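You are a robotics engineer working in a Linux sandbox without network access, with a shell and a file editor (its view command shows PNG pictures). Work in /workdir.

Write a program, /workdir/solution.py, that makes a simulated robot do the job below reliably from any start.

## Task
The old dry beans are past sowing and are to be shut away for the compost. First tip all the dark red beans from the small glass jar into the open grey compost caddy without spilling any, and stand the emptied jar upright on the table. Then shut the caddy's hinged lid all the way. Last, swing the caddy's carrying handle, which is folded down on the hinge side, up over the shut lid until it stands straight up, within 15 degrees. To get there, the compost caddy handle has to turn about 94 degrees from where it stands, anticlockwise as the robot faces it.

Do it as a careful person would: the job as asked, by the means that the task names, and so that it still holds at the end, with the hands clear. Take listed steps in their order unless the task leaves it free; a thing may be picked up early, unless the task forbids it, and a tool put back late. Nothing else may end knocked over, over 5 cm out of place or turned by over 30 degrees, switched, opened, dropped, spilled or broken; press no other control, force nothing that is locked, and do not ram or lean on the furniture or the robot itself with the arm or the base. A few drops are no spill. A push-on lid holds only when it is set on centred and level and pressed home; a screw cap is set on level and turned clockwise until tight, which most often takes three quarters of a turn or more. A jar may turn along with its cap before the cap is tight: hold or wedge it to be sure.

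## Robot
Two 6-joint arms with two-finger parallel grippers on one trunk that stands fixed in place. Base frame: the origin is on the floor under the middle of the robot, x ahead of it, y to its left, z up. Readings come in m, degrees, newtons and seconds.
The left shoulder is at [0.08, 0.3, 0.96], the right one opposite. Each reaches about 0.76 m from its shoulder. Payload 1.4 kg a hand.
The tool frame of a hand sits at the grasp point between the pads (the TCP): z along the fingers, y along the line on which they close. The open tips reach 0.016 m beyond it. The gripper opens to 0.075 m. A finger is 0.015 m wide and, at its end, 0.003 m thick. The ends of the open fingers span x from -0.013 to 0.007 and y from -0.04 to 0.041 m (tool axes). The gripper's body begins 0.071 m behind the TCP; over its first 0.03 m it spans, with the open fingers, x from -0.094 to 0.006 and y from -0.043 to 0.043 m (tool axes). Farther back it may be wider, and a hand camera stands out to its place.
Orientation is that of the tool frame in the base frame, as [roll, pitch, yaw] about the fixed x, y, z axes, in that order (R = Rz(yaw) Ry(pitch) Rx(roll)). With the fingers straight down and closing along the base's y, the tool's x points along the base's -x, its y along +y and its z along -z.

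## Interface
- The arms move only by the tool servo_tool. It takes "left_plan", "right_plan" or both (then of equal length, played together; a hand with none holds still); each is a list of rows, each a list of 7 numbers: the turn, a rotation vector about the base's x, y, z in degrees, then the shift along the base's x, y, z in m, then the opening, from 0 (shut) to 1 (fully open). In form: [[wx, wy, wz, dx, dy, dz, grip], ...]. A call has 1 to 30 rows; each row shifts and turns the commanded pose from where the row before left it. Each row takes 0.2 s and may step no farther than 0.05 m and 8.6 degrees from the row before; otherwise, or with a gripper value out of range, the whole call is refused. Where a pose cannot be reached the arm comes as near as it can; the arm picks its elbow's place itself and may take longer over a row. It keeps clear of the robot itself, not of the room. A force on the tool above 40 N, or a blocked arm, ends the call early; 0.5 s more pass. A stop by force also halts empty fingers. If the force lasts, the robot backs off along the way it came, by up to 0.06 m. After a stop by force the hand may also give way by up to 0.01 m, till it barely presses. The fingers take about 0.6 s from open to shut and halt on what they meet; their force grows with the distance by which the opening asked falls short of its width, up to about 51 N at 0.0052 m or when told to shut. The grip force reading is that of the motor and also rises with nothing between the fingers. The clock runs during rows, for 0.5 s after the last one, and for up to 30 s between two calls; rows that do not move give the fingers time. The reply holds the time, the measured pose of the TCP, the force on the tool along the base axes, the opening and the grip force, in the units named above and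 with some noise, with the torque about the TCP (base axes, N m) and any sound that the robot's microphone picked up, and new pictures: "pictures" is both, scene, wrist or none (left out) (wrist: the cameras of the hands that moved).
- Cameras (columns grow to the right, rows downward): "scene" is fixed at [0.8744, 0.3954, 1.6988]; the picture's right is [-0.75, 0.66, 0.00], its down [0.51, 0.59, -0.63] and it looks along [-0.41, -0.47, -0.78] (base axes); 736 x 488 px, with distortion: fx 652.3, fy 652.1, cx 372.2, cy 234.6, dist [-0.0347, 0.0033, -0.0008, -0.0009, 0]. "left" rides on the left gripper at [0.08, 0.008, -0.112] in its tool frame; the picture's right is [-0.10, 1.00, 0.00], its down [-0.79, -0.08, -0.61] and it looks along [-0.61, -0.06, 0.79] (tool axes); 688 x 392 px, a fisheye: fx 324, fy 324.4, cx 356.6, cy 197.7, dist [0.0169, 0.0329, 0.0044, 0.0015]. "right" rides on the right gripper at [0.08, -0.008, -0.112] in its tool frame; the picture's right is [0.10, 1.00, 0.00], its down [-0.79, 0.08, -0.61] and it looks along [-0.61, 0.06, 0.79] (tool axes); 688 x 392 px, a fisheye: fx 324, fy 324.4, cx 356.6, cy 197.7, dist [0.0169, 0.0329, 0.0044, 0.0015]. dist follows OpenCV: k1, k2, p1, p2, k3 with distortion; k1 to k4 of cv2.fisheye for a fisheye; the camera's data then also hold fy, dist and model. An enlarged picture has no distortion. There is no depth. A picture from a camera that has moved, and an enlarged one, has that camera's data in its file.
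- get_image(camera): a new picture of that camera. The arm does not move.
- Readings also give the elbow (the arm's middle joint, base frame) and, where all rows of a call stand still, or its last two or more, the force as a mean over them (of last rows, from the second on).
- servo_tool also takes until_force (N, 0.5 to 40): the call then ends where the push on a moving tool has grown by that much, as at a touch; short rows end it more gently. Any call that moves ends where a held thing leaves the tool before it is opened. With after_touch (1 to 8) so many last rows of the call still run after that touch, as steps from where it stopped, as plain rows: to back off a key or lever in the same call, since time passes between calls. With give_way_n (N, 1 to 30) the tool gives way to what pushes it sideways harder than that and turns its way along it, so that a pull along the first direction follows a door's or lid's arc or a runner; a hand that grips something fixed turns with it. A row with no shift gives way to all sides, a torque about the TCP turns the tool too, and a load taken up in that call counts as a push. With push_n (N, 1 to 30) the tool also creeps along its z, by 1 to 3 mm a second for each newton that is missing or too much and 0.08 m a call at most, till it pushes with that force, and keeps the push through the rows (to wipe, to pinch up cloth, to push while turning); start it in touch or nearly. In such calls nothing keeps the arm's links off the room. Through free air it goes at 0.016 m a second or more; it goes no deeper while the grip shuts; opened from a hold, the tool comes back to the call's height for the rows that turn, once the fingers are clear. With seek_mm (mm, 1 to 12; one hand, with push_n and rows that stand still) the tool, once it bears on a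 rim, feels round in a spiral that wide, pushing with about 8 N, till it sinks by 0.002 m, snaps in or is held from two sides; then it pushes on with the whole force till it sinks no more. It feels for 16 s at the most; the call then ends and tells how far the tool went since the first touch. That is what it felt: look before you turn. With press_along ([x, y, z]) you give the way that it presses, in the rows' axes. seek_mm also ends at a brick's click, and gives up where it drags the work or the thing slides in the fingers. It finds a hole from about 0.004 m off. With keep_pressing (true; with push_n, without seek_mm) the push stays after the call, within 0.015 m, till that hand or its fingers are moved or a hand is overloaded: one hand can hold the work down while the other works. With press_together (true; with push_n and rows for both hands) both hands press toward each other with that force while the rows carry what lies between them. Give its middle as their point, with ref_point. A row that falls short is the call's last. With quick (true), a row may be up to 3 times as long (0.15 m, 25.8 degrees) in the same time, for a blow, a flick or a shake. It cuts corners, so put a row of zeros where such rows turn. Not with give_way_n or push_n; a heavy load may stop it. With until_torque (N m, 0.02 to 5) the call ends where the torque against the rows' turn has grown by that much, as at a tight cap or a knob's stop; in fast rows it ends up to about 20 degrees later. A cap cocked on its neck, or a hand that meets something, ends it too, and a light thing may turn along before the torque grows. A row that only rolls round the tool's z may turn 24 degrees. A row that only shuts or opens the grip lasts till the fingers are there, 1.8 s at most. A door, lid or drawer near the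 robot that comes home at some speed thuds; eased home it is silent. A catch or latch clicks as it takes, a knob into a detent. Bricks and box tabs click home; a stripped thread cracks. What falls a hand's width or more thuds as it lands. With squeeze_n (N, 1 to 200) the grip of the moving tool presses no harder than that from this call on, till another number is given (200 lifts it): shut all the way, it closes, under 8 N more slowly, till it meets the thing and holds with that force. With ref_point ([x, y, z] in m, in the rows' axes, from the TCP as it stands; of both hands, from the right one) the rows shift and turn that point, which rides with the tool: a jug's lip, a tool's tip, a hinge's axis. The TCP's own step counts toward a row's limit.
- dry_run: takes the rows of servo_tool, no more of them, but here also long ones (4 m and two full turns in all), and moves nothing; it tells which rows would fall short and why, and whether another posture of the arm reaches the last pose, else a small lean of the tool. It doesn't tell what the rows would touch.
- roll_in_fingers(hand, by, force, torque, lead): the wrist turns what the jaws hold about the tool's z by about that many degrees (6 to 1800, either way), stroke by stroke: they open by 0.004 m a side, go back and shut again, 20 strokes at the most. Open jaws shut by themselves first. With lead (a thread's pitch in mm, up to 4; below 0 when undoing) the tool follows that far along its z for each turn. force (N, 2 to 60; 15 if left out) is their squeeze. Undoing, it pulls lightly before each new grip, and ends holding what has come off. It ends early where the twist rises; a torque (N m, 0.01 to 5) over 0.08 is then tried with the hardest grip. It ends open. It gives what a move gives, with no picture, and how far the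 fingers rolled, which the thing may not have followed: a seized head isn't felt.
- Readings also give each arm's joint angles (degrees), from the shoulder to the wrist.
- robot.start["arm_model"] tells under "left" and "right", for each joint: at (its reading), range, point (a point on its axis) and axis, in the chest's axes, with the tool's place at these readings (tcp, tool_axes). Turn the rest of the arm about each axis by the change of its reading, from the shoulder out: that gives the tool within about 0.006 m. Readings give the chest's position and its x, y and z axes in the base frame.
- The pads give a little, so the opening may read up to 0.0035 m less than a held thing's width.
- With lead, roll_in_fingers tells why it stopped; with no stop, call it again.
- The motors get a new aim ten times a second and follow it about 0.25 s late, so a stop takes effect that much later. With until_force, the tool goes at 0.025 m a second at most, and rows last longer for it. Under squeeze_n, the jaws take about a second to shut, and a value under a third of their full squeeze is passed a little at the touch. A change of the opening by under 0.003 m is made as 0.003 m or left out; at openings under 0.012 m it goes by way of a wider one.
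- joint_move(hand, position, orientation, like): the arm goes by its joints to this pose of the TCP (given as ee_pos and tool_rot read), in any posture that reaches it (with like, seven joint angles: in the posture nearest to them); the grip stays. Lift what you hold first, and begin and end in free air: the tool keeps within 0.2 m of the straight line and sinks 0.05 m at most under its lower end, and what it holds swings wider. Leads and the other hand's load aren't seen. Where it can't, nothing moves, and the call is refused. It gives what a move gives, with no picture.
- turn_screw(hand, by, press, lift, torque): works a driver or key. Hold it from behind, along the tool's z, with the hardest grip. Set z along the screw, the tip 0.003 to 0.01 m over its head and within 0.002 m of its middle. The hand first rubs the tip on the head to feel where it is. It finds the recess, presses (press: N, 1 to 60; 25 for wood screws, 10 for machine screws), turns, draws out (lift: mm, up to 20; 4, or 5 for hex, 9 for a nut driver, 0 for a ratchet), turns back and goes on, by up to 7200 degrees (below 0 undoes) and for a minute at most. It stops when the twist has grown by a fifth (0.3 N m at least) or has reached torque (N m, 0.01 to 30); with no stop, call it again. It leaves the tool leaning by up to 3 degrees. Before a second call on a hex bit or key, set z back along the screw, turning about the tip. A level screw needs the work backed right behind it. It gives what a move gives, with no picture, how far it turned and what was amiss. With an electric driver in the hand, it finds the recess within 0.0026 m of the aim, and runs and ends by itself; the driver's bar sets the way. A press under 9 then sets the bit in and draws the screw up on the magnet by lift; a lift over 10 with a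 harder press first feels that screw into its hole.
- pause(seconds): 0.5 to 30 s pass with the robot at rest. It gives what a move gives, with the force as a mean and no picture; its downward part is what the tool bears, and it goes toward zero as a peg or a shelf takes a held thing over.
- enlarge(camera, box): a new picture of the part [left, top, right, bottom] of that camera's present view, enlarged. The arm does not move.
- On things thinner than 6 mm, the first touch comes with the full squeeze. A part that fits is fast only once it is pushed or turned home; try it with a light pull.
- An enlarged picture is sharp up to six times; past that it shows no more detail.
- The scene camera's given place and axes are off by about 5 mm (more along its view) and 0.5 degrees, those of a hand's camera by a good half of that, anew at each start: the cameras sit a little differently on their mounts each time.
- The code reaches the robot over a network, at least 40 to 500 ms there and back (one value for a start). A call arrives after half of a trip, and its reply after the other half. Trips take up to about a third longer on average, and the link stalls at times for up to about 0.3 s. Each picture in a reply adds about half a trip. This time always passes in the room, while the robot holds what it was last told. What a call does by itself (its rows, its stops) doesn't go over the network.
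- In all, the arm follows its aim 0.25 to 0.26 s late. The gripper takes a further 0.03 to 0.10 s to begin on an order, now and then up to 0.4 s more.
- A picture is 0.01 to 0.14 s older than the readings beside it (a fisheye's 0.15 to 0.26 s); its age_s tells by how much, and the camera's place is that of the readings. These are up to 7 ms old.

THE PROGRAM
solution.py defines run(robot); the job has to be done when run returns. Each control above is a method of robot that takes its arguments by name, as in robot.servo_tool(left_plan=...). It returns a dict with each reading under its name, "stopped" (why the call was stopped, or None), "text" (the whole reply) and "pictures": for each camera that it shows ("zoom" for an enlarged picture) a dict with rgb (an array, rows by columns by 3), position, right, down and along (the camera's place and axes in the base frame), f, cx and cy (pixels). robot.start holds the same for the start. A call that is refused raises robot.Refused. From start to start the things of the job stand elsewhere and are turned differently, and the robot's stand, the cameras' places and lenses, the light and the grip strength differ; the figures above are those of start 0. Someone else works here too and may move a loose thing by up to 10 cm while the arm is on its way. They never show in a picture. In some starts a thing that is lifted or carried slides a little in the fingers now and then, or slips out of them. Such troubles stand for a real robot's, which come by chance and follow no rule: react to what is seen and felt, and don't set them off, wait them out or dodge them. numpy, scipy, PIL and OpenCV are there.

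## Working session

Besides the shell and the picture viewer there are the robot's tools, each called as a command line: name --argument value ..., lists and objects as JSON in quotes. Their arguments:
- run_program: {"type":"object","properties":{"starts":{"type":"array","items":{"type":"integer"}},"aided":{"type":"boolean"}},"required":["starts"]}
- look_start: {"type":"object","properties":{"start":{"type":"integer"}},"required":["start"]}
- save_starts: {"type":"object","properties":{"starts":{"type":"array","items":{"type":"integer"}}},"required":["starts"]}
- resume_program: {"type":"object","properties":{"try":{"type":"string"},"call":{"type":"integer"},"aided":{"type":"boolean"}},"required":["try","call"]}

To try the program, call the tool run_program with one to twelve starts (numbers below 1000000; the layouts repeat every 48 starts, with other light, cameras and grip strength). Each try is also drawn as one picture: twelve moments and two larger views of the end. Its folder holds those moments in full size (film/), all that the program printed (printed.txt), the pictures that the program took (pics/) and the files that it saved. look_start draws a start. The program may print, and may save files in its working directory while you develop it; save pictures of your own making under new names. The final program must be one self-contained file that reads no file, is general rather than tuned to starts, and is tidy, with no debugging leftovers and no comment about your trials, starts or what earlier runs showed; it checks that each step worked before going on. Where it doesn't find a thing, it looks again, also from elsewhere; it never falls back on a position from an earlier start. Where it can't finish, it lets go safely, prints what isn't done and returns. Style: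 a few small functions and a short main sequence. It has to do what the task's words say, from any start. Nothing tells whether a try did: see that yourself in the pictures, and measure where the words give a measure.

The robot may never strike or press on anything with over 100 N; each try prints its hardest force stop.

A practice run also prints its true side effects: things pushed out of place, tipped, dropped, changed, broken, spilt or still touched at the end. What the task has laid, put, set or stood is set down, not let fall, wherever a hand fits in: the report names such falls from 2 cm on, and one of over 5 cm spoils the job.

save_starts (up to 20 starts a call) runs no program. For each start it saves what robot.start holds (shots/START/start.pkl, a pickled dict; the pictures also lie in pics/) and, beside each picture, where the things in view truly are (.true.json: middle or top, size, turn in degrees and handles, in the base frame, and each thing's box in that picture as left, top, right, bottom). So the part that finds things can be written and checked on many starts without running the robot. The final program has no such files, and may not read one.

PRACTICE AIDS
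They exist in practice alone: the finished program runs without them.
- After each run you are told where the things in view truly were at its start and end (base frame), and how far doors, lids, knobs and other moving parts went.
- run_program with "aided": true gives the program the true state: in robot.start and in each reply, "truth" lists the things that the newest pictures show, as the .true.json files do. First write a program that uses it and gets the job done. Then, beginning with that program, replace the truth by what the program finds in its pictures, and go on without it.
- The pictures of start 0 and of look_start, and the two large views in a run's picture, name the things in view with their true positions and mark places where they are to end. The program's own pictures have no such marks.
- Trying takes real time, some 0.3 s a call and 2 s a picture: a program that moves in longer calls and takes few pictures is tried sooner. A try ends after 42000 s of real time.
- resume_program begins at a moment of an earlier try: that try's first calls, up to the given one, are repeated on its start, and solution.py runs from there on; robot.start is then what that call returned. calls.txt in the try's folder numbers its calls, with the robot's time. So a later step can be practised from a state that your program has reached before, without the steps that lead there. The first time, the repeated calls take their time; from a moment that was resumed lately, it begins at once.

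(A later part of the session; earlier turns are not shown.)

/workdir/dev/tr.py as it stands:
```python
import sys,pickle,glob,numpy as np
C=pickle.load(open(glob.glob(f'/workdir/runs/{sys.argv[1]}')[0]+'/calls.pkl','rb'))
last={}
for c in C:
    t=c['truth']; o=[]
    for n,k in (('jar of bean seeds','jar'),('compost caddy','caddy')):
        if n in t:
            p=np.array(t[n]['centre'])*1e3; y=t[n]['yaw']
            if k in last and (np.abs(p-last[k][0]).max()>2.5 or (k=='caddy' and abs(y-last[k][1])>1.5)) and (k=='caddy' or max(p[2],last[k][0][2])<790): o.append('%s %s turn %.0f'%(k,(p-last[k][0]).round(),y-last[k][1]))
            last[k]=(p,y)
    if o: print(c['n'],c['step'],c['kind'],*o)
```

```bash
cd /workdir/dev; python sm.py 040 | head -100; wc -l main.py; awk 'length>120' main.py | wc -l
```

```text
## 300 (L12) jar0.98 cad0.85 held0.88 pitch ['22', '22', '24'] empty ['0.66'] rest ['[0 0] 0'] beans ['0'] pour ['0.9'] settle max 19 handle [('1.5', '2.6')]
    HITCH empty_jar the right arm stopped in row 1 (right hand): the held thing left the tool; the commanded pose is now the measured one
    HITCH nudge_lid the lid hasn't come down
    moved: 29 empty_jar jar [5 3 0] turn -7
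## 301 (L13) jar0.97 cad0.81 held0.88 pitch ['19', '20', '21'] empty ['0.64'] rest ['[0 0] 0'] beans ['0'] pour ['0.9'] settle max 18 handle [('3.0', '2.4')]
## 302 (L14) jar0.90 cad0.78 held0.81 pitch ['17', '12', '14'] empty ['0.71'] rest ['[ 0 -1] 1'] beans ['0'] pour ['2.9'] settle max 23 handle [('-1.5', '-0.6')]
    moved: 21 empty_jar jar [ 4 -1 0] turn -1; 24 empty_jar jar [-5 -1 5] turn 0
## 303 (L15) jar0.95 cad0.85 held0.75 pitch ['19', '14', '27'] empty ['0.65'] rest ['[0 0] -0'] beans ['0'] pour ['1.1'] settle max 7 handle [('0.0', '1.1')]
    HITCH empty_jar the right arm stopped in row 5 (right hand): the held thing left the tool; the commanded pose is now the measured one
    HITCH empty_jar the right arm stopped in row 5 (right hand): the held thing left the tool; the commanded pose is now the measured one
    HITCH empty_jar the right arm stopped in row 11 (right hand): the held thing left the tool; the commanded pose is now the measured one
    moved: 66 empty_jar jar [-5 -1 0] turn 0; 105 empty_jar jar [4 1 0] turn 0
## 304 (L16) jar0.85 cad0.74 held0.91 pitch ['21', '19', '20'] empty ['0.45'] rest ['[0 0] -0'] beans ['0'] pour ['1.0'] settle max 12 handle [('0.0', '0.8')]
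## 305 (L17) jar0.96 cad0.80 held0.82 pitch ['22', '23', '33'] empty ['0.61'] rest ['[0 0] 0'] beans ['0'] pour ['0.9'] settle max 16 handle [('-3.0', '-3.1')]
    moved: 16 empty_jar jar [4 0 0] turn 6; 21 empty_jar jar [-1 4 0] turn 1
## 306 (L18) jar1.00 cad0.83 held0.99 pitch ['21', '21', '22'] empty ['0.65'] rest ['[ 0 -8] 0'] beans ['0'] pour ['0.3'] settle max 7 handle [('1.5', '1.0')]
## 307 (L19) jar0.99 cad0.83 held0.84 pitch ['15', '15', '18'] empty ['0.66'] rest ['[0 0] -0'] beans ['0'] pour ['2.6'] settle max 15 handle [('-3.0', '-2.6')]
## 308 (L20) jar0.99 cad0.86 held0.83 pitch ['15', '12', '14'] empty ['0.69'] rest ['[-63  -2] 0', '[0 0] -0'] beans ['0'] pour ['1.5'] settle max 15 handle [('-1.5', '1.3')]
    moved: 74 empty_jar jar [-4 -2 0] turn -7; 93 press_lid caddy [ 4 -2 0] turn 1
## 309 (L21) jar1.06 cad0.79 held0.98 pitch ['21', '19', '20'] empty ['0.64'] rest ['[ 0 -1] 1'] beans ['0'] pour ['1.0'] settle max 13 handle [('1.5', '0.4')]
    moved: 47 empty_jar jar [-4 -1 0] turn -7
## 310 (L22) jar0.70 cad0.71 held0.84 pitch ['25', '28', '25'] empty ['0.54'] rest ['[-55   0] -0', '[0 0] -0'] beans ['0'] pour ['1.5'] settle max 5 handle [('1.5', '1.7')]
    moved: 29 empty_jar jar [-7 0 2] turn 0; 36 empty_jar jar [ 4 0 -1] turn 0
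## 347 (L11) jar0.86 cad0.84 held1.08 pitch ['14', '18', '23'] empty ['0.70'] rest ['[-36 -19] 0', '[0 0] 0'] beans ['0'] pour ['5.2'] settle max 9 handle [('1.5', '0.4')]
    HITCH empty_jar the fingers have missed the jar
    moved: 23 empty_jar jar [-6 -2 4] turn 1; 104 empty_jar jar [-5 -2 0] turn -8
1384 main.py
0
```

```bash
cd /workdir/dev; cat src/a_base.py src/b_vision.py
```

```text
"""Tip the beans into the compost caddy, shut its lid and stand its handle up."""
from contextlib import suppress
from functools import partial
from itertools import product

import cv2
import numpy as np
from scipy.spatial.transform import Rotation

X, Y, UP = np.eye(3)
rad = np.radians
RNG = np.random.default_rng(0)

# The things of the job (m). The caddy's frame stands on the table, with x toward the lid's hinge.
TABLE = 0.74
JAR_R, JAR_H = 0.033, 0.085
RIM, HINGE, PIVOT = 0.188, (0.095, 0, 0.189), (0, 0, 0.16)
HANDLE_R, HANDLE_W, HANDLE_BEND, STRAP = 0.127, 0.113, 0.015, (0.0075, 0.0027)
LID_OPEN, HANDLE_DOWN, SWING_TO = rad([108, -94, 4])
FULL_JAR, EMPTY_JAR = 2.2, 1.2
POUR_FROM, POUR_TO, POUR_BEST = rad([66, 122, 140])

# The arms. A posture is (base yaw, shoulder, elbow, wrist pitch, wrist yaw, roll).
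BASE = {"left": np.array([0.06, 0.3, 0.96]), "right": np.array([0.06, -0.3, 0.96])}
PARK = {"left": rad([45, -60, 130, 25, 0, 0]), "right": rad([-45, -60, 130, 25, 0, 0])}
LOOKOUTS = rad([[0, 80, 70, 0, 0], [5, 80, 85, 0, 0]])
OFFSET, UPPER, FORE, LINK, CRANK = 0.02, 0.264, 0.2522, 0.074, rad(13.76)
TCP = np.array([0.044, 0, 0.1663])
LOW, HIGH = rad([-140, -88, 31, -88, -88, -118]), rad([140, 118, 165, 88, 88, 118])
REACH, FOLD = 0.5095, rad(178)
STIFFNESS = np.array([80, 80, 80, 10, 10, 10])
OPEN, WIDE, FORK = 0.075, 0.038, 0.028
PAD = np.array([[-30, 0, -25], [-13, 0, 16], [7, 0, 16], [5, 0, -25]]) / 1e3
CAMERA, GAZE = np.array([0.08, 0, -0.112]), np.array([-0.42, 0, 0.9075])


class Hitch(Exception):
    """A step didn't work, and may be tried again; the message says what was seen or felt."""
    weight = 1.0


class Bump(Hitch):
    """The arm has run into something, which is not to be risked often."""
    weight = 2.0


class Slip(Hitch):
    """The jar has left the fingers, and only has to be taken again."""
    weight = 0.4


# ---------------------------------------------------------------- poses (4 x 4, any number at once)

def dot(a, b):
    return (a * b).sum(-1)


def unit(v):
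    return v / (np.linalg.norm(v, axis=-1, keepdims=True) + 1e-12)


def frame(position=(0, 0, 0), axes=np.eye(3)):
    """The pose at a position, with these axes as its columns."""
    position, axes = np.asarray(position, float), np.asarray(axes, float)
    pose = np.zeros(np.broadcast_shapes(position.shape[:-1], axes.shape[:-2]) + (4, 4))
    pose[..., :3, :3], pose[..., :3, 3], pose[..., 3, 3] = axes, position, 1
    return pose


def shift(x=0, y=0, z=0):
    return frame(np.stack(np.broadcast_arrays(x, y, z), -1))


def turn(axis, angle):
    angle = np.asarray(angle, float)[..., None, None]
    k = np.cross(np.eye(3), axis)
    return frame(axes=np.eye(3) + np.sin(angle) * k + (1 - np.cos(angle)) * (k @ k))


def inverse(pose):
    axes = np.swapaxes(pose[..., :3, :3], -1, -2)
    return frame(-(axes @ pose[..., :3, 3:])[..., 0], axes)


def place(pose, points):
    return points @ np.swapaxes(pose[..., :3, :3], -1, -2) + pose[..., None, :3, 3]


def apart(a, b):
    return np.linalg.norm((a - b)[..., :3, 3], axis=-1)


def row(a, b):
    """The turn (degrees) and shift that lead from pose a to pose b."""
    return np.r_[Rotation.from_matrix(b[:3, :3] @ a[:3, :3].T).as_rotvec(degrees=True), (b - a)[:3, 3]]


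def resample(path, at):
    return np.stack([np.interp(at, np.arange(len(path)), column) for column in np.transpose(path)], -1)


LEVEL = frame(axes=np.array([-UP, Y, X]).T)


def search(cost, low, high, chains=4, rounds=40, seeds=400, brood=32):
    """The cheapest point of a box and its cost, by an evolution strategy; cost rates many points at once."""
    low, span, n = np.array(low, float), np.subtract(high, low), len(low)

    def rate(points):
        return cost(low + span * points.reshape(-1, n)).reshape(points.shape[:-1])

    pool = RNG.random((chains, seeds, n))
    pool[0, 0] = 0.5
    mean = pool[np.arange(chains), rate(pool).argmin(1)]
    spread = np.tile(0.01 * np.eye(n), (chains, 1, 1))
    for _ in range(rounds):
        steps = RNG.normal(size=(chains, brood, n)) @ np.linalg.cholesky(spread).swapaxes(1, 2)
        trial = np.clip(mean[:, None] + steps, 0, 1)
        trial[:, 0] = mean
        elite = np.take_along_axis(trial, rate(trial).argsort(1)[:, :brood // 4, None], 1)
        moves = elite - mean[:, None]
        spread = 0.75 * spread + moves.swapaxes(1, 2) @ moves / brood + 1e-9 * np.eye(n)
        mean = elite.mean(1)
    costs = rate(mean)
    return low + span * mean[costs.argmin()], costs.min()


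# ---------------------------------------------------------------- the arm's model

def chain(hand, q):
    """The frames of upper arm, forearm, wrist and tool in posture q."""
    upper = frame(BASE[hand]) @ turn(UP, q[..., 0]) @ shift(OFFSET) @ turn(Y, q[..., 1])
    fore = upper @ shift(z=UPPER) @ turn(Y, q[..., 2] - CRANK)
    wrist = fore @ shift(z=FORE) @ turn(Y, q[..., 3] + CRANK) @ shift(z=LINK)
    return upper, fore, wrist, wrist @ turn(X, -q[..., 4]) @ turn(UP, q[..., 5]) @ frame(TCP)


def tool_at(hand, q):
    return chain(hand, q)[-1]


def solve(hand, pose):
    """The posture for a tool pose, and how much reach is left there."""
    x, z = pose[..., :3, 0], pose[..., :3, 2]
    wrist = pose[..., :3, 3] - pose[..., :3, :3] @ TCP - BASE[hand]
    out = unit(wrist * [1, 1, 0])
    pitch = np.arctan2(-z[..., 2], dot(z, out)) + np.pi / 2
    under = np.cos(pitch)[..., None] * out - np.sin(pitch)[..., None] * UP
    r, h = dot(wrist, out) - OFFSET - LINK * np.sin(pitch), wrist[..., 2] - LINK * np.cos(pitch)
    span = np.clip(np.hypot(r, h), 0.05, REACH)
    bend = np.arccos((span**2 - UPPER**2 - FORE**2) / (2 * UPPER * FORE))
    lean = np.arctan2(r, h) - np.arctan2(FORE * np.sin(bend), UPPER + FORE * np.cos(bend))
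    q = [np.arctan2(wrist[..., 1], wrist[..., 0]), lean, bend + CRANK, pitch - lean - bend - CRANK,
         np.arcsin(np.clip(dot(z, np.cross(UP, out)), -1, 1)), np.arctan2(dot(x, np.cross(z, under)), dot(x, under))]
    return np.stack(q, -1), REACH - np.hypot(r, h)


def posture(hand, pose):
    return solve(hand, pose)[0]


def levers(hand, q):
    """How far the tool moves for each radian of each joint."""
    at = tool_at(hand, q[..., None, :] + 1e-4 * np.eye(7, 6))[..., :3, 3]
    return (at[..., :6, :] - at[..., 6:, :]) / 1e-4


def give(hand, q):
    """How far the soft joints let the tool sink for each newton on it."""
    return (levers(hand, q)[..., 2] ** 2 / STIFFNESS).sum(-1)


def steer(hand, q, way):
    """The least change of posture that shifts the tool that way."""
    ways = levers(hand, q)
    return ways @ np.linalg.solve(ways.T @ ways + 0.004 * np.eye(3), way)


def joint_room(q):
    """How far the arm is from a joint's end, from folding onto itself and from having its wrist over its base."""
    lean = np.cumsum(q[..., 1:4], -1) - [0, CRANK, 0]
    out = OFFSET + np.sin(lean) @ [UPPER, FORE, LINK]
    return np.min([(q - LOW).min(-1), (HIGH - q).min(-1), FOLD - q[..., 2] - q[..., 3], 4 * (out - 0.055)], 0)


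# Balls (x, y, z, radius) that fill each part in its own frame.
FINGER = np.array([[0, 1, 10, 5], [-8, 2, 4, 5], [1, 3, -4, 6], [-14, 4, -8, 7], [-2, 6, -18, 8], [-22, 7, -22, 9],
                   [-6, 10, -36, 12], [-34, 11, -38, 13], [-10, 15, -58, 18], [-44, 15, -58, 18],
                   [-78, 16, -64, 18]]) / 1e3
PALM = np.array([[x, y, -83, 17] for x in (-8, -44, -80) for y in (-32, 0, 32)]
                + [[-44, 0, z, 33] for z in (-112, -145, -178)] + [[x, 0, -128, 14] for x in (5, 30, 55)]
                + [[-82, 0, -110, 20], [88, 0, -123, 19]]) / 1e3
WRIST = np.array([[-64, 0, 0, 42], [-10, 0, -72, 48], [-50, 0, -60, 36]]) / 1e3
FOREARM = np.array([[0, 0, 0, 48], [-25, 0, 50, 42], [-22, 0, 100, 38], [-15, 0, 150, 38], [-8, 0, 200, 38]]) / 1e3
UPPERARM = np.array([[0, 0, z, 42] for z in (150, 210)]) / 1e3
TIPS = 16


def hand_balls(width, jar=None):
    """The balls of the hand, the fingertips' first, and of a jar held at that pose in the tool frame."""
    fingers = np.stack([(FINGER + [0, width / 2, 0, 0]) * [1, side, 1, 1] for side in (1, -1)], 1).reshape(-1, 4)
    held = [] if jar is None else [np.c_[place(jar, np.outer([0.015, 0.07], UP)), [0.036, 0.036]]]
    return np.vstack([fingers, PALM, *held])


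def arm_balls(hand, q, shape):
    parts = [UPPERARM, FOREARM, WRIST, shape][::-1]
    centres = [place(pose, part[:, :3]) for pose, part in zip(chain(hand, q)[::-1], parts)]
    return np.concatenate(centres, -2).astype(np.float32), np.vstack(parts)[:, 3].astype(np.float32)


# ---------------------------------------------------------------- the room's model

def slab(pose, half, corner=0.0):
    """A solid: a box about a pose, its upright edges rounded."""
    return inverse(pose).astype(np.float32), np.float32(half), np.float32(corner)


def distance(points, solid):
    """How far the points lie outside a solid; below zero inside it."""
    to_local, half, corner = solid
    d = np.abs(place(to_local, points)) - half
    a, b, up = d[..., 0] + corner, d[..., 1] + corner, d[..., 2]
    flat = np.hypot(np.maximum(a, 0), np.maximum(b, 0)) + np.minimum(np.maximum(a, b), 0) - corner
    return np.hypot(np.maximum(flat, 0), np.maximum(up, 0)) + np.minimum(np.maximum(flat, up), 0)


def displaced(solids, by):
    return [(to_local @ inverse(by), half, corner) for to_local, half, corner in solids]


def standing(x, y, yaw=0):
    return shift(x, y, TABLE) @ turn(UP, yaw)


def lid_frame(caddy, angle):
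    return caddy @ frame(HINGE) @ turn(Y, angle)


def handle_frame(caddy, angle):
    return caddy @ frame(PIVOT) @ turn(Y, -angle)


def strap(u):
    """A frame on the handle's strap, u along it from the middle, in the handle's frame; z points inward."""
    straight, sign = HANDLE_W - HANDLE_BEND, np.sign(u)
    bend = np.clip((np.abs(u) - straight) / HANDLE_BEND, 0, np.pi / 2)
    rest = np.maximum(np.abs(u) - straight - HANDLE_BEND * np.pi / 2, 0)
    return (shift(0, np.clip(u, -straight, straight), HANDLE_R - HANDLE_BEND) @ turn(X, -sign * bend)
            @ shift(0, sign * rest, HANDLE_BEND) @ turn(X, np.pi))


def body_solids(caddy):
    return [slab(caddy @ shift(z=RIM / 2), (0.095, 0.108, RIM / 2), 0.032)]


def lid_solids(caddy, angle, thick=0.014):
    return [slab(lid_frame(caddy, angle) @ shift(-0.098, 0, 0.013 - thick / 2), (0.098, 0.108, thick / 2), 0.032)]


def handle_solids(caddy, angle):
    half = STRAP[0], HANDLE_W + STRAP[1], HANDLE_R / 2 + STRAP[1]
    return [slab(handle_frame(caddy, angle) @ shift(z=HANDLE_R / 2), half)]


def jar_solids(jar):
    return [slab(jar @ shift(z=JAR_H / 2), (JAR_R, JAR_R, JAR_H / 2), JAR_R)]


def table_top(height=TABLE):
    return slab(shift(z=height - 0.5), (3, 3, 0.5))


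TRUNK = [slab(shift(0.02, 0, 0.84), (0.135, 0.44, 0.065)), slab(shift(z=1.4), (0.06, 0.06, 0.5), 0.06)]
# The part of the table that is kept for tall things: the watering can on the left, the potted plants behind it.
PLANTS = [slab(shift(0.18, 0.72, 0.5), (0.3, 0.3, 0.445), 0.05),
          slab(turn(UP, rad(45)) @ shift(1.09, 0.1, 0.5), (0.3, 0.4, 0.56), 0.07)]
from a_base import *


# ---------------------------------------------------------------- seeing

class View:
    """A picture, with its camera and the maps that the models are matched against."""

    def __init__(self, picture, blockers):
        self.picture, self.blockers = picture, blockers
        self.eye = np.array(picture["position"], float)
        self.axes = np.array([picture["right"], picture["down"], picture["along"]], float)
        rgb = cv2.GaussianBlur(picture["rgb"].astype(np.float32), (0, 0), 1.0)
        r, g, b = cv2.split(rgb)
        tint = np.log((rgb + 10) / (g[..., None] + 10))
        more_red, _, more_blue = cv2.split(tint - np.median(tint, (0, 1)))
        crimson = np.min([more_red + more_blue, 2 * (more_red - more_blue), 0.5 + more_blue], 0)
        self.red = np.clip(crimson / 0.12 - 1, 0, 1)
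        warmth = np.log((np.maximum(r, g) + 10) / (b + 10))
        self.grey = np.clip((0.19 - warmth + np.percentile(warmth, 10)) / 0.08, 0, 1)
        self.light = np.log(rgb.mean(2) + 15)
        self.edges = self.edge_distances(np.dstack([self.light, 2 * np.log((r + 15) / (b + 15))]))

    @staticmethod
    def edge_distances(layers):
        """For eight directions, how far each pixel is from an edge that runs that way."""
        dx, dy = cv2.Sobel(layers, -1, 1, 0), cv2.Sobel(layers, -1, 0, 1)
        best = np.hypot(dx, dy).argmax(2)[..., None]
        dx, dy = (np.take_along_axis(d, best, 2)[..., 0] * 1000 for d in (dx, dy))
        strong = max(180.0, 3.0 * float(np.median(np.hypot(dx, dy))))
        edge = cv2.Canny(dx.astype(np.int16), dy.astype(np.int16), strong / 2, strong, L2gradient=True) > 0
        way = np.arctan2(dx, -dy)
        along = [edge & (np.abs(np.sin(way - k * np.pi / 8)) < 0.33) for k in range(8)]
        return np.stack([cv2.distanceTransform((~a).astype(np.uint8), cv2.DIST_L2, 5) for a in along], -1)

    def project(self, points):
        """The columns and rows at which points of the room show."""
        p = self.picture
        x, y, z = np.moveaxis((points - self.eye) @ self.axes.T, -1, 0)
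        r = np.hypot(x, y) + 1e-9
        if p.get("model") == "fisheye":
            angle = np.arctan2(r, z)
            scale = angle * np.polyval([*p["dist"][::-1], 1], np.minimum(angle, 1.3) ** 2) / r
        else:
            z = np.maximum(z, 1e-3)
            scale = np.polyval([*p.get("dist", [0, 0])[1::-1], 1], np.minimum(r / z, 1) ** 2) / z
        return p["cx"] + p["f"] * x * scale, p["cy"] + p.get("fy", p["f"]) * y * scale

    def pick(self, layer, pixels, *more, outside=0.0):
        """A map's values at these pixels."""
        u, v = (np.rint(c).astype(int) for c in pixels)
        rows, columns = layer.shape[:2]
        inside = (u >= 0) & (u < columns) & (v >= 0) & (v < rows)
        return np.where(inside, layer[(v.clip(0, rows - 1), u.clip(0, columns - 1), *more)], outside)

    def pixels_per_metre(self, point):
        return self.picture["f"] / np.linalg.norm(point - self.eye)

    def shows(self, points, solids=()):
        """Which points lie in the picture, and behind neither the robot nor the solids."""
        way = unit(self.eye - points)
        seen = self.pick(self.light, self.project(points)) > 0
        reach = np.linalg.norm(self.eye - points, axis=-1, keepdims=True)
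        for centres, radii in self.blockers:
            offsets = centres - points[:, None]
            along = np.clip(dot(offsets, way[:, None]), 0, reach)
            beside = np.linalg.norm(offsets - along[..., None] * way[:, None], axis=-1) > radii
            seen &= (beside | (np.linalg.norm(centres - self.eye, axis=-1) < 0.04)).all(1)
        ray = points[:, None] + np.minimum(np.arange(0.008, 0.35, 0.008), reach)[..., None] * way[:, None]
        for solid in solids:
            seen &= distance(ray, solid).min(1) > 0
        return seen

    def misses(self, starts, ends):
        """How many pixels each dash lies from an edge of the picture that runs its way."""
        (u, v), (u2, v2) = self.project(starts), self.project(ends)
        way = np.rint(np.arctan2(v2 - v, u2 - u) * 8 / np.pi).astype(int) % 8
        return self.pick(self.edges, (u, v), way, outside=99)

    def match(self, poses, dashes, tolerance):
        """For each pose, the share of a model's dashes that lie on edges of the picture."""
        off = self.misses(place(poses, dashes[:, 0]), place(poses, dashes[:, 1]))
        scale = tolerance * self.pixels_per_metre(poses[..., :3, 3].reshape(-1, 3).mean(0))
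        return (1 / (1 + (off / scale) ** 2)).sum(-1) / max(len(dashes), 20)

    def mean(self, layer, poses, points, outside=0.0):
        return self.pick(layer, self.project(place(poses, points)), outside=outside).mean(-1)


def eye_in(view, pose):
    """The camera's place in the frame of a thing."""
    return place(inverse(pose), view.eye[None])[0]


def ring(half_x, half_y, corner, z):
    """A closed, level, rounded rectangle."""
    angles = np.concatenate([np.linspace(k, k + 1, 7) for k in range(4)]) * np.pi / 2
    signs = np.repeat([[1, 1], [-1, 1], [-1, -1], [1, -1]], 7, 0)
    flat = signs * [half_x - corner, half_y - corner] + corner * np.c_[np.cos(angles), np.sin(angles)]
    return np.c_[np.vstack([flat, flat[:1]]), np.full(29, z)]


def circle(radius, z):
    return ring(radius, radius, radius, z)


def contour(eye, *rings):
    """The outline, seen from the eye, of the convex body that the rings span."""
    cloud = np.vstack(rings)
    ahead = unit(cloud.mean(0) - eye)
    side = unit(np.cross(ahead, UP))
    flat = (cloud - eye) @ np.array([side, np.cross(ahead, side)]).T / dot(cloud - eye, ahead)[:, None]
    corners = cv2.convexHull(flat.astype(np.float32), returnPoints=False)[:, 0]
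    return cloud[np.r_[corners, corners[0]]]


def dashed(lines, spacing):
    """Evenly spaced short dashes, each a pair of points, along some lines."""
    dashes = []
    for line in lines:
        run = np.r_[0, np.cumsum(np.linalg.norm(np.diff(line, axis=0), axis=1))]
        at = np.arange(spacing / 3, run[-1] - 0.002, spacing)[:, None] + [0, 0.002]
        dashes.append(np.stack([np.interp(at, run, c) for c in line.T], -1))
    return np.vstack(dashes)


def fit(view, pose, dashes_at, slack, swivel, bonus=lambda poses: 0):
    """The pose near a guess at which a model matches best, and its score.

    The model may shift by slack and turn by swivel (each along its x, y, z); the second pass is a finer one.
    """
    for share, tolerance, chains in ((1, 0.004, 6), (0.4, 0.0015, 3)):
        dashes = dashes_at(pose)
        if len(dashes) < 8:
            return pose, 0.0
        middle = frame(dashes[:, 0].mean(0))

        def moved(v):
            return pose @ middle @ frame(v[..., :3], Rotation.from_rotvec(v[..., 3:]).as_matrix()) @ inverse(middle)

        def cost(v):
            poses = moved(v)
            return 0.02 * ((v / (box + 1e-9)) ** 2).sum(-1) - view.match(poses, dashes, tolerance) - bonus(poses)

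        box = share * np.r_[slack, swivel]
        v, price = search(cost, -box, box, chains=chains, rounds=22)
        pose = moved(v)
    return pose, -price


def handle_lines(eye, angle):
    """Both edges of the handle's strap, seen from the eye, in the caddy's frame."""
    at = handle_frame(frame(), angle) @ strap(np.linspace(-0.225, 0.225, 91))
    across = unit(np.cross(at[:, :3, 1], eye - at[:, :3, 3]))
    half = np.hypot(STRAP[0] * dot(across, at[:, :3, 0]), STRAP[1] * dot(across, at[:, :3, 2]))[:, None]
    return [at[:, :3, 3] + half * across, at[:, :3, 3] - half * across]


def rings(*sections):
    """Level sections of the caddy, each given as half its depth, its corners' radius and its height."""
    return [ring(half, half + 0.013, corner, z) for half, corner, z in sections]


TUB = rings((0.075, 0.028, 0.002), (0.0885, 0.03, 0.178))
BAND = rings((0.095, 0.038, 0.178), (0.095, 0.038, RIM))
MOUTH = rings((0.086, 0.028, RIM))
COVER = np.vstack(rings((0.091, 0.032, -0.0005), (0.095, 0.036, 0.004), (0.095, 0.036, 0.008),
                        (0.0935, 0.034, 0.011), (0.09, 0.031, 0.0125)))


def lid_outline(eye, angle):
    return contour(eye, place(lid_frame(frame(), angle) @ shift(-0.095), COVER))


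def caddy_dashes(view, caddy, lid, handle, spacing=0.012, hidden_by=()):
    """The edges of the caddy that show in this view, in its own frame; the handle's if its angle is given."""
    eye = eye_in(view, caddy)
    lines = [contour(eye, *TUB), lid_outline(eye, lid), *BAND, *MOUTH]
    dashes = dashed(lines if handle is None else lines + handle_lines(eye, handle), spacing)
    inner = [slab(caddy @ shift(z=0.09), (0.07, 0.083, 0.09), 0.026),
             slab(caddy @ shift(z=0.14), (0.08, 0.093, 0.04), 0.028),
             slab(caddy @ shift(z=0.182), (0.092, 0.105, 0.005), 0.036),
             slab(lid_frame(caddy, lid) @ shift(-0.095, 0, 0.006), (0.09, 0.103, 0.006), 0.034)]
    return dashes[view.shows(place(caddy, dashes[:, 0]), [*inner, *hidden_by])]


def fit_caddy(view, caddy, lid, handle):
    return fit(view, caddy, lambda pose: caddy_dashes(view, pose, lid, handle), [0.02, 0.02, 0], [0, 0, 0.15])


CORE = np.vstack([ring(0.06, 0.07, 0.03, z)[:28:3] for z in (0.03, 0.08, 0.13, 0.18)])


def fit_near_caddy(view, caddy, lid, handle, slack, hidden_by=()):
    """The caddy's pose in a hand camera's view, and its score; the hand's own errors make it seem to lean."""
    core = CORE[view.shows(place(caddy, CORE), hidden_by)]

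    def greyness(poses):
        return 0.3 * view.mean(view.grey, poses, core, outside=0.8) if len(core) else 0.25

    return fit(view, caddy, lambda pose: caddy_dashes(view, pose, lid, handle, 0.005, hidden_by),
               [slack] * 3, [2.5 * slack] * 3, greyness)


def spot_caddy(view, lid, handle, yaws):
    """The likeliest pose of the caddy anywhere before the robot, at one of these yaws, and its score."""
    x, y = (c.ravel() for c in np.meshgrid(np.arange(0.3, 0.85, 0.012), np.arange(-0.4, 0.45, 0.012)))
    found, blockers, view.blockers = [], view.blockers, ()
    for yaw in yaws:
        poses = standing(x, y, yaw)
        scores = view.match(poses, caddy_dashes(view, standing(0.55, 0, yaw), lid, handle, 0.025), 0.006)
        found.append((scores.max(), poses[scores.argmax()]))
    view.blockers = blockers
    found.sort(key=lambda one: -one[0])
    return max((fit_caddy(view, pose, lid, handle) for _, pose in found[:6]), key=lambda one: one[1])


BEANS = np.vstack([circle(0.02, z)[:28:3] for z in (0.015, 0.03)])


def jar_dashes(view, jar, solids=()):
    """The edges of the jar that show in this view, in its own frame."""
    outline = contour(eye_in(view, jar), circle(JAR_R, 0.002), circle(JAR_R, JAR_H))
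    dashes = dashed([outline, circle(0.031, JAR_H)], 0.004)
    return dashes[view.shows(place(jar, dashes[:, 0]), solids)]


def fit_jar(view, jar, solids, slack, swivel):
    """The pose of the jar with its beans near a guess, and its score."""
    beans = BEANS[view.shows(place(jar, BEANS), solids)]

    def redness(poses):
        return 0.4 * view.mean(view.red, poses, beans) if len(beans) else 0

    return fit(view, jar, lambda pose: jar_dashes(view, pose, solids), slack, swivel, redness)


def spot_jar(view, solids):
    """The pose of the jar, found by its patch of dark red anywhere within reach; None if there is no such patch."""
    poses = standing(*(c.ravel() for c in np.meshgrid(np.arange(0.15, 0.9, 0.008), np.arange(-0.9, 0.9, 0.008))))
    in_reach = np.min([apart(poses, standing(*base[:2])) for base in BASE.values()], 0) < 0.82
    poses = poses[in_reach & (np.min([distance(poses[:, :3, 3] + 0.04 * UP, solid) for solid in solids], 0) > 0.01)]
    patch = view.mean(view.red, poses, BEANS) - view.mean(view.red, poses, circle(0.06, 0.02)[::2])
    patch *= view.mean(view.light, poses, BEANS) < np.median(view.light) - 0.1
    pose, score = fit_jar(view, poses[patch.argmax()], solids, [0.03, 0.03, 0], [0, 0, 0])
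    return pose if patch.max() > 0.4 and score > 0.45 else None


def bean_area(view, jar):
    """How much of the jar's inside is bean red, in square metres."""
    inside = np.zeros(view.red.shape, np.uint8)
    outline = place(jar, contour(eye_in(view, jar), circle(0.03, 0), circle(0.03, 0.03)))
    cv2.fillConvexPoly(inside, np.stack(view.project(outline), -1).astype(np.int32), 1)
    blobs = cv2.morphologyEx(inside * (view.red > 0.5), cv2.MORPH_OPEN, np.ones((5, 5)))
    return blobs.sum() / view.pixels_per_metre(jar[:3, 3]) ** 2


def raised_lid_dashes(view, caddy):
    outline = dashed([lid_outline(eye_in(view, caddy), LID_OPEN)], 0.006)
    return outline[(outline[:, 0, 2] > RIM + 0.03) & view.shows(place(caddy, outline[:, 0]))]


def lid_evidence(view, caddy):
    """How much of the raised lid's outline shows about where this pose has it, less how much is lacking there."""
    dashes, near = raised_lid_dashes(view, caddy), frame(list(product(np.linspace(-0.006, 0.006, 5), repeat=3)))
    return view.match(near @ caddy, dashes, 0.003).max() * max(len(dashes), 20) - 0.45 * len(dashes)


def hinged_rightly(view, caddy):
    """The open caddy's pose, turned round if its lid shows on the other side; its body is the same both ways."""
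    turned = caddy @ turn(UP, np.pi)
    return turned if lid_evidence(view, turned) > max(lid_evidence(view, caddy), 0) else caddy


def lid_is_down(view, caddy):
    """Whether the caddy matches better with its lid down, and no outline of the raised lid shows."""
    (_, down), (pose, raised) = (fit_caddy(view, caddy, lid, HANDLE_DOWN) for lid in (0, LID_OPEN))
    return down > max(raised, 0.3) and view.match(pose, raised_lid_dashes(view, pose), 0.002) < 0.23


def handle_angle(view, caddy):
    """The angle at which a grey strap shows with both its edges; if it shows at none, it is folded down at the back."""
    eye, shut = eye_in(view, caddy), body_solids(caddy) + lid_solids(caddy, 0)

    def evidence(angle):
        edges = place(caddy, np.array(handle_lines(eye, angle)))
        off = view.misses(edges[:, :-1], edges[:, 1:]).max(0) / view.pixels_per_metre(caddy[:3, 3])
        seen = view.shows(edges[0, :-1], shut) & view.shows(edges[1, :-1], shut)
        grey = view.pick(view.grey, view.project(edges[:, :-1].mean(0)))
        return (grey / (1 + (off / 0.003) ** 2))[seen].sum() / max(seen.sum(), 30)

    angle = max(rad(np.r_[-30:31:1.5, 88:98:1.5]), key=evidence)
    return angle if evidence(angle) > 0.43 else HANDLE_DOWN
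```

```bash
cd /workdir/dev; cat src/c_plan.py
```

```text
from a_base import *


# ---------------------------------------------------------------- planning

def short(value, wanted, scale):
    """A cost that is about 1 at the wanted value, fades above it and climbs below it."""
    return 2 * np.logaddexp(0, (wanted - value) / scale) ** 2


def gaps(hand, q, shape, solids, touched=()):
    """The arm's distance from each solid; the fingertips don't count for the touched ones."""
    centres, radii = arm_balls(hand, q, shape)
    firsts = [0] * len(solids) + [TIPS] * len(touched)
    return np.stack([(distance(centres[..., first:, :], solid) - radii[first:]).min(-1)
                     for solid, first in zip([*solids, *touched], firsts)], -1)


def strain(hand, poses, shape, solids, touched=(), clear=0.02):
    """The cost of taking the tool through poses (plans x steps): joint ends, reach, jumps and near misses.

    A nearly straight elbow costs too, as the joints' friction then reads as a great force on the tool.
    """
    q, slack = solve(hand, poses)
    cost = short(joint_room(q), rad(0.5), rad(1)) + short(slack, 0, 0.002) + 0.2 * short(slack, 0.012, 0.006)
    cost += short(gaps(hand, q, shape, solids, touched), clear, 0.008).sum(-1)
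    jumps = np.abs(np.diff(q, axis=-2)).max((-1, -2), initial=0)
    return (cost.max(-1) + cost.mean(-1)) / 2 + short(-jumps, -rad(50), rad(8))


def tilt_of(jar):
    return np.arccos(np.clip(jar[..., 2, 2], -1, 1))


def plan_route(hand, start, goal, shape, solids, jar=None):
    """Postures that lead round the solids and high over the table, a held jar never tilting far."""
    t, ends = np.linspace(0, 1, 28)[:, None], np.array([start, goal])
    bulge = 4 * t * (1 - t)

    def path(v):
        return start + (goal - start) * t + bulge * (v[..., None, :6] * (1 - t) + v[..., None, 6:] * t)

    def overtilt(q):
        if jar is None:
            return np.zeros(q.shape[:-1])
        allowed = np.maximum(np.linspace(*tilt_of(tool_at(hand, ends) @ jar), len(t)), rad(48))
        return np.maximum(tilt_of(tool_at(hand, q) @ jar) - allowed, 0)

    def cost(v):
        q = path(v)
        gap = gaps(hand, q, shape, [table_top(), *solids])
        steps = short(gap[..., 1:], 0.03, 0.012).sum(-1) + short(gap[..., 0], 0.1 * np.sqrt(bulge[:, 0]), 0.015)
        steps += 40 * np.maximum(-joint_room(q), 0) + 0.3 * short(q[..., 2], rad(45), rad(6))
        steps += 1000 * np.maximum(0.008 - gap, 0).sum(-1)
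        return (steps + (overtilt(q) / rad(4)) ** 2).mean(-1) + 0.5 * (v**2).sum(-1)

    at_start, at_goal = gaps(hand, ends, shape, solids)
    needed = np.minimum(at_start - 0.005, np.clip(at_goal - 0.005, -0.004, 0.015))
    room = min(joint_room(ends).min(), 0) - rad(3)
    for chains in (1, 4, 8):
        q = path(search(cost, [-1.2] * 12, [1.2] * 12, chains=chains, rounds=30, seeds=30)[0])
        if (gaps(hand, q, shape, solids) > needed).all() and overtilt(q).max() < rad(8) and joint_room(q).min() > room:
            return q
    raise Hitch("there is no clear way for the arm")


def backed(pose, back):
    """The tool pose drawn back from a grip on the jar, on a line that slopes up a little."""
    level = unit(pose[..., :3, 2] * [1, 1, 0])
    return frame(np.asarray(back)[..., None] * (0.2 * UP - level)) @ pose


def side_grip(yaw, pitch, height, depth):
    """The tool's pose in the jar's frame."""
    return turn(UP, yaw) @ shift(depth, 0, height) @ turn(Y, pitch) @ LEVEL


def plan_grasp(hand, jar, caddy, solids):
    """A grip from the side, and its cost. A far caddy calls for a flatter one, which reaches farther in the pour."""
    far = np.interp(apart(caddy, standing(*BASE[hand][:2])), [0.62, 0.67], [0, 1])
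    best = [rad(24 - 5 * far), 0.062 + 0.01 * far, -0.003 * far]

    def cost(v):
        poses = backed((jar @ side_grip(*v.T))[:, None], np.array([0.1, 0.05, 0]))
        q = posture(hand, poses[:, -1])
        low = short(gaps(hand, q, hand_balls(OPEN), [table_top(jar[2, 3])])[:, 0], 0.011, 0.002)
        odd = (((v[:, 1:] - best) / [rad(6), 0.01, 0.006]) ** 2).sum(-1) + q[:, 4] ** 2
        return strain(hand, poses, hand_balls(OPEN), solids) + low + odd

    v, cost = search(cost, [-2.5, rad(14), 0.05, -0.028], [2.5, rad(35), 0.078, 0.004], chains=2)
    return side_grip(*v), cost


def plan_rest(hand, jar, held, solids):
    """The nearest pose to this one at which the hand, holding the jar so, has room to stand it and draw back."""
    def pose(v):
        return shift(v[..., 0], v[..., 1]) @ jar @ turn(UP, v[..., 2])

    def cost(v):
        tool = (pose(v) @ inverse(held))[:, None]
        return (strain(hand, tool, hand_balls(OPEN, held), solids) + np.abs(v) @ [400, 400, 30]
                + strain(hand, backed(tool, [0.09]), hand_balls(OPEN), solids))

    return pose(search(cost, [-0.12, -0.12, -0.8], [0.12, 0.12, 0.8], chains=2, rounds=25)[0])


def jar_tipped(lip, heading, tilt, side):
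    """The jar's pose when it tips that way over a lip, which lies at the angle side round its rim."""
    return frame(lip) @ turn(UP, heading) @ turn(Y, tilt) @ shift(-JAR_R, 0, -JAR_H) @ turn(UP, -side)


def landing_room(caddy, lip, heading, tilt):
    """How far inside the caddy's opening the beans fall, slow and fast ones from both edges of the stream."""
    spout = (turn(UP, heading) @ turn(Y, tilt))[..., None, :3, :3]
    edge, fast = np.array([[-1, 0], [1, 0], [-1, 1], [1, 1]]).T[..., None]
    sideways, speed = edge * spout[..., 1], fast * np.interp(tilt, rad([70, 112]), [0.2, 0.55])[..., None, None]
    start, velocity = lip[..., None, :] + 0.018 * sideways, speed * spout[..., 2] + 0.1 * sideways
    drop = np.maximum(start[..., 2] - TABLE - RIM, 0)
    time = (velocity[..., 2] + np.sqrt(velocity[..., 2] ** 2 + 2 * 9.8 * drop)) / 9.8
    return -distance(start + velocity * time[..., None], slab(caddy, (0.085, 0.098, 9), 0.025)).max(-1)


def spout(hand, caddy, knots):
    """The lip, heading, tilt and side for knots of a pour.

    A knot is the lip's place over the rim's middle (3), the hand's bearing, the side of the jar that the
    beans leave by, which is to lie between the fingers, and the tilt.
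    """
    out = caddy[:3, 3] - BASE[hand]
    heading = np.arctan2(out[1], out[0]) + knots[..., 3] + knots[..., 4]
    return caddy[:3, 3] + RIM * UP + knots[..., :3], heading, knots[..., 5], knots[..., 4]


def pour_cost(hand, caddy, jar, solids, a, b, count=4):
    """The cost of pouring from knot a to knot b, with the jar held at that pose in the tool frame."""
    knots = np.linspace(a, b, count, axis=-2)
    lip, heading, tilt, side = spout(hand, caddy, knots)
    spill = short(landing_room(caddy, lip, heading, tilt), np.interp(tilt, rad([68, 90]), [-0.01, 0.034]), 0.008)
    fingers = side / np.interp(tilt, rad([80, 105]), rad([110, 56]))
    spill += fingers**6 + (fingers / 1.15) ** 16 + 4 * knots[..., 2]
    swing = ((a - b) ** 2) @ [10, 10, 3, 0.3, 0.3, 0]
    poses = jar_tipped(lip, heading, tilt, side) @ inverse(jar)
    return strain(hand, poses, hand_balls(2 * JAR_R, jar), solids, clear=0.032) + spill.mean(-1) + swing


def knots_up_to(last, leg):
    """Five knots that end at about the given one, worked out backward from it; leg(a, b) is the cost between two."""
    knots = np.tile(last, (5, 1))
    knots[:, 5] = np.r_[POUR_FROM, rad([85, 98, 112]), last[5]]

    def refine(k, neighbours, reach):
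        box = reach * np.array([0.07, 0.07, 0.13, 1, 0.8, 0])
        knots[k], _ = search(lambda v: sum(leg(v, knots[n]) for n in neighbours), knots[k] - box, knots[k] + box,
                             chains=2, rounds=20, seeds=150)

    for k in (3, 2, 1, 0):
        knots[k, :5] = knots[k + 1, :5]
        refine(k, [k + 1], 1)
    for k in (1, 2, 3, 4, 2, 1, 0):
        refine(k, [n for n in (k - 1, k + 1) if 0 <= n < 5], 0.6)
    return knots


def plan_pour(hand, caddy, jar, solids, least_tilt):
    """The jar's poses for a pour, and their cost. The steepest is the hardest to reach, so it is found first."""
    leg, plans = partial(pour_cost, hand, caddy, jar, solids), []

    def shallow(knots):
        return ((POUR_BEST - knots[..., 5]) / rad(16)) ** 2

    for sign in (1, -1) * 4:
        if len(plans) > 1 and min(price for price, _ in plans) < 1.5:
            break
        ends = np.sort(sign * np.array([[0.3, 0], [2, 1.05]]), axis=0)
        last, _ = search(lambda v: leg(v, v, 1) + shallow(v), [-0.07, -0.07, 0.03, *ends[0], least_tilt],
                         [0.07, 0.07, 0.2, *ends[1], POUR_BEST], chains=6, rounds=50)
        knots = knots_up_to(last, leg)
        plans.append((leg(knots[:-1], knots[1:]).max() + shallow(last), knots))
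    price, knots = min(plans, key=lambda plan: plan[0])
    return jar_tipped(*spout(hand, caddy, resample(knots, np.linspace(0, 4, 17)))), price


def fingertips_on(hand, lid, along, across, yaw, pitch, roll):
    """The tool's pose with its fingertips on the outside of the lid; yaw counts from the arm's outward line."""
    tip = (lid @ shift(-along, across, 0.015))[..., :3, 3]
    out = tip - BASE[hand]
    heading = np.arctan2(out[..., 1], out[..., 0]) + yaw
    return frame(tip) @ turn(UP, heading) @ turn(Y, pitch) @ LEVEL @ turn(UP, roll) @ shift(z=-0.012)


def plan_nudge(hand, caddy, solids):
    """Tool poses that push the lid from behind until it sinks by its own weight, and their cost."""
    def poses(v, count):
        share = np.linspace(0, 1, count)
        angles = np.interp(share, [0, 1], [LID_OPEN + rad(15), rad(45)])
        first, last = v[..., None, :5], v[..., None, 5:]
        touch = np.moveaxis(first + (last - first) * share[:, None], -1, 0)
        return fingertips_on(hand, lid_frame(caddy, angles), *touch), angles

    def cost(v):
        path, angles = poses(v, 7)
        aside = 200 * ((v[:, [0, 5]] - 0.14) ** 2).sum(-1) + 100 * (v[:, [1, 6]] ** 2).sum(-1)
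        swing = 0.2 * ((v[:, 2:5] - v[:, 7:]) ** 2).sum(-1)
        return strain(hand, path, hand_balls(0), solids, lid_solids(caddy, angles, 0.06)) + aside + swing

    v, price = search(cost, [0.1, -0.07, -1.6, -0.3, -2] * 2, [0.16, 0.07, 1.6, 1.5, 2] * 2, chains=3)
    return poses(v, 12)[0], price


def plan_press(hand, caddy, solids):
    """The tool's pose in which the arm presses on the lid's catch most stiffly, and its cost."""
    def pose(v):
        return fingertips_on(hand, lid_frame(caddy, 0), *v.T)

    def cost(v):
        path = shift(z=np.array([0.04, 0])) @ pose(v)[:, None]
        soft = 8 * give(hand, posture(hand, path[:, 1])) / v[:, 0] ** 2
        return strain(hand, path, hand_balls(0), solids, lid_solids(caddy, 0)) + soft + 400 * v[:, 1] ** 2

    v, price = search(cost, [0.11, -0.04, -1.5, 0.4, -2], [0.157, 0.04, 1.5, 1.7, 2], chains=2, rounds=30)
    return pose(v), price


def plan_look(hand, near, target, span, solids):
    """A posture close to the near one in which the hand's camera looks down on the target from a span away."""
    def cost(v):
        pose = tool_at(hand, near + v)
        way = place(inverse(pose), target[None])[:, 0] - CAMERA
        askew = 30 * (1 - unit(way) @ GAZE) + 100 * (np.linalg.norm(way, axis=-1) - span) ** 2
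        low = short(place(pose, CAMERA[None])[:, 0, 2] - target[2], 0.16, 0.04)
        cramped = strain(hand, pose[:, None], hand_balls(OPEN), solids + [table_top()], clear=0.035)
        return cramped + askew + low + (v**2).sum(-1)

    return near + search(cost, [-0.9] * 6, [0.9] * 6, chains=2, rounds=25)[0]


def fork_fit(forks):
    """For tool poses in the handle's frame: how far the pushing finger reaches past the strap, and the strap's play."""
    outline, sides = resample(PAD, np.linspace(0, 3, 19)), np.array([1, -1])[:, None, None]
    across = np.sign(forks[..., 0, 1])[..., None, None, None] * Y * FORK / 2
    pads = place(forks[..., None, :, :], outline + sides * across)
    outside = distance(pads, slab(turn(Y, np.pi / 2), (HANDLE_R, HANDLE_W, 9), HANDLE_BEND))
    play = (sides * pads)[..., 0] - STRAP[0] + 2 * np.maximum(np.abs(outside) - 0.003, 0)
    return np.minimum(outside.max(-1), -outside.min(-1))[..., 0], play.min(-1).sum(-1)


def plan_swing(hand, caddy, angle, solids):
    """Tool poses (caddy's frame) with the strap between the fingers from that angle to upright, and their cost."""
    def forks(v, count):
        share = np.linspace(0, 1, count)
        u, flip, depth, twist0, twist1, lean0, lean1 = v.T[..., None]
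        return (shift(z=-0.015 * share**2) @ strap(u) @ turn(Y, twist0 + (twist1 - twist0) * share)
                @ turn(X, lean0 + (lean1 - lean0) * share) @ turn(UP, np.copysign(np.pi / 2, flip)) @ shift(z=depth))

    def cost(v):
        angles, back = np.linspace(angle, SWING_TO, 7), shift(z=np.array([-0.07, -0.02, 0]))
        path, (overlap, play) = handle_frame(caddy, angles) @ forks(v, 7), fork_fit(forks(v, 7))
        palm = gaps(hand, posture(hand, path), PALM, body_solids(caddy) + handle_solids(caddy, angles))
        price = strain(hand, path, hand_balls(FORK), solids, clear=0.012)
        price += short(overlap.min(-1), 0.01, 0.003) + short(play.min(-1), 0.002, 0.004)
        price += short(palm[:, 0, 0], 0.035, 0.012) + short(palm[..., 1], 0.012, 0.008).mean(-1)
        for end in (0, -1):
            price += strain(hand, path[:, end, None] @ back, hand_balls(WIDE), solids, clear=0.012) / 2
        return price + ((v[:, 2] - 0.012) / 0.012) ** 2 + 0.6 * (v[:, 3:5] ** 4).sum(-1) + 0.3 * (v[:, 3:] ** 2).sum(-1)

    v, price = search(cost, [-0.135, -1, 0, -1.3, -1.3, -1, -1], [0.135, 1, 0.03, 1.3, 1.3, 1, 1], chains=6, rounds=36)
    return handle_frame(frame(), np.linspace(angle, SWING_TO, 16)) @ forks(v, 16), price
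```

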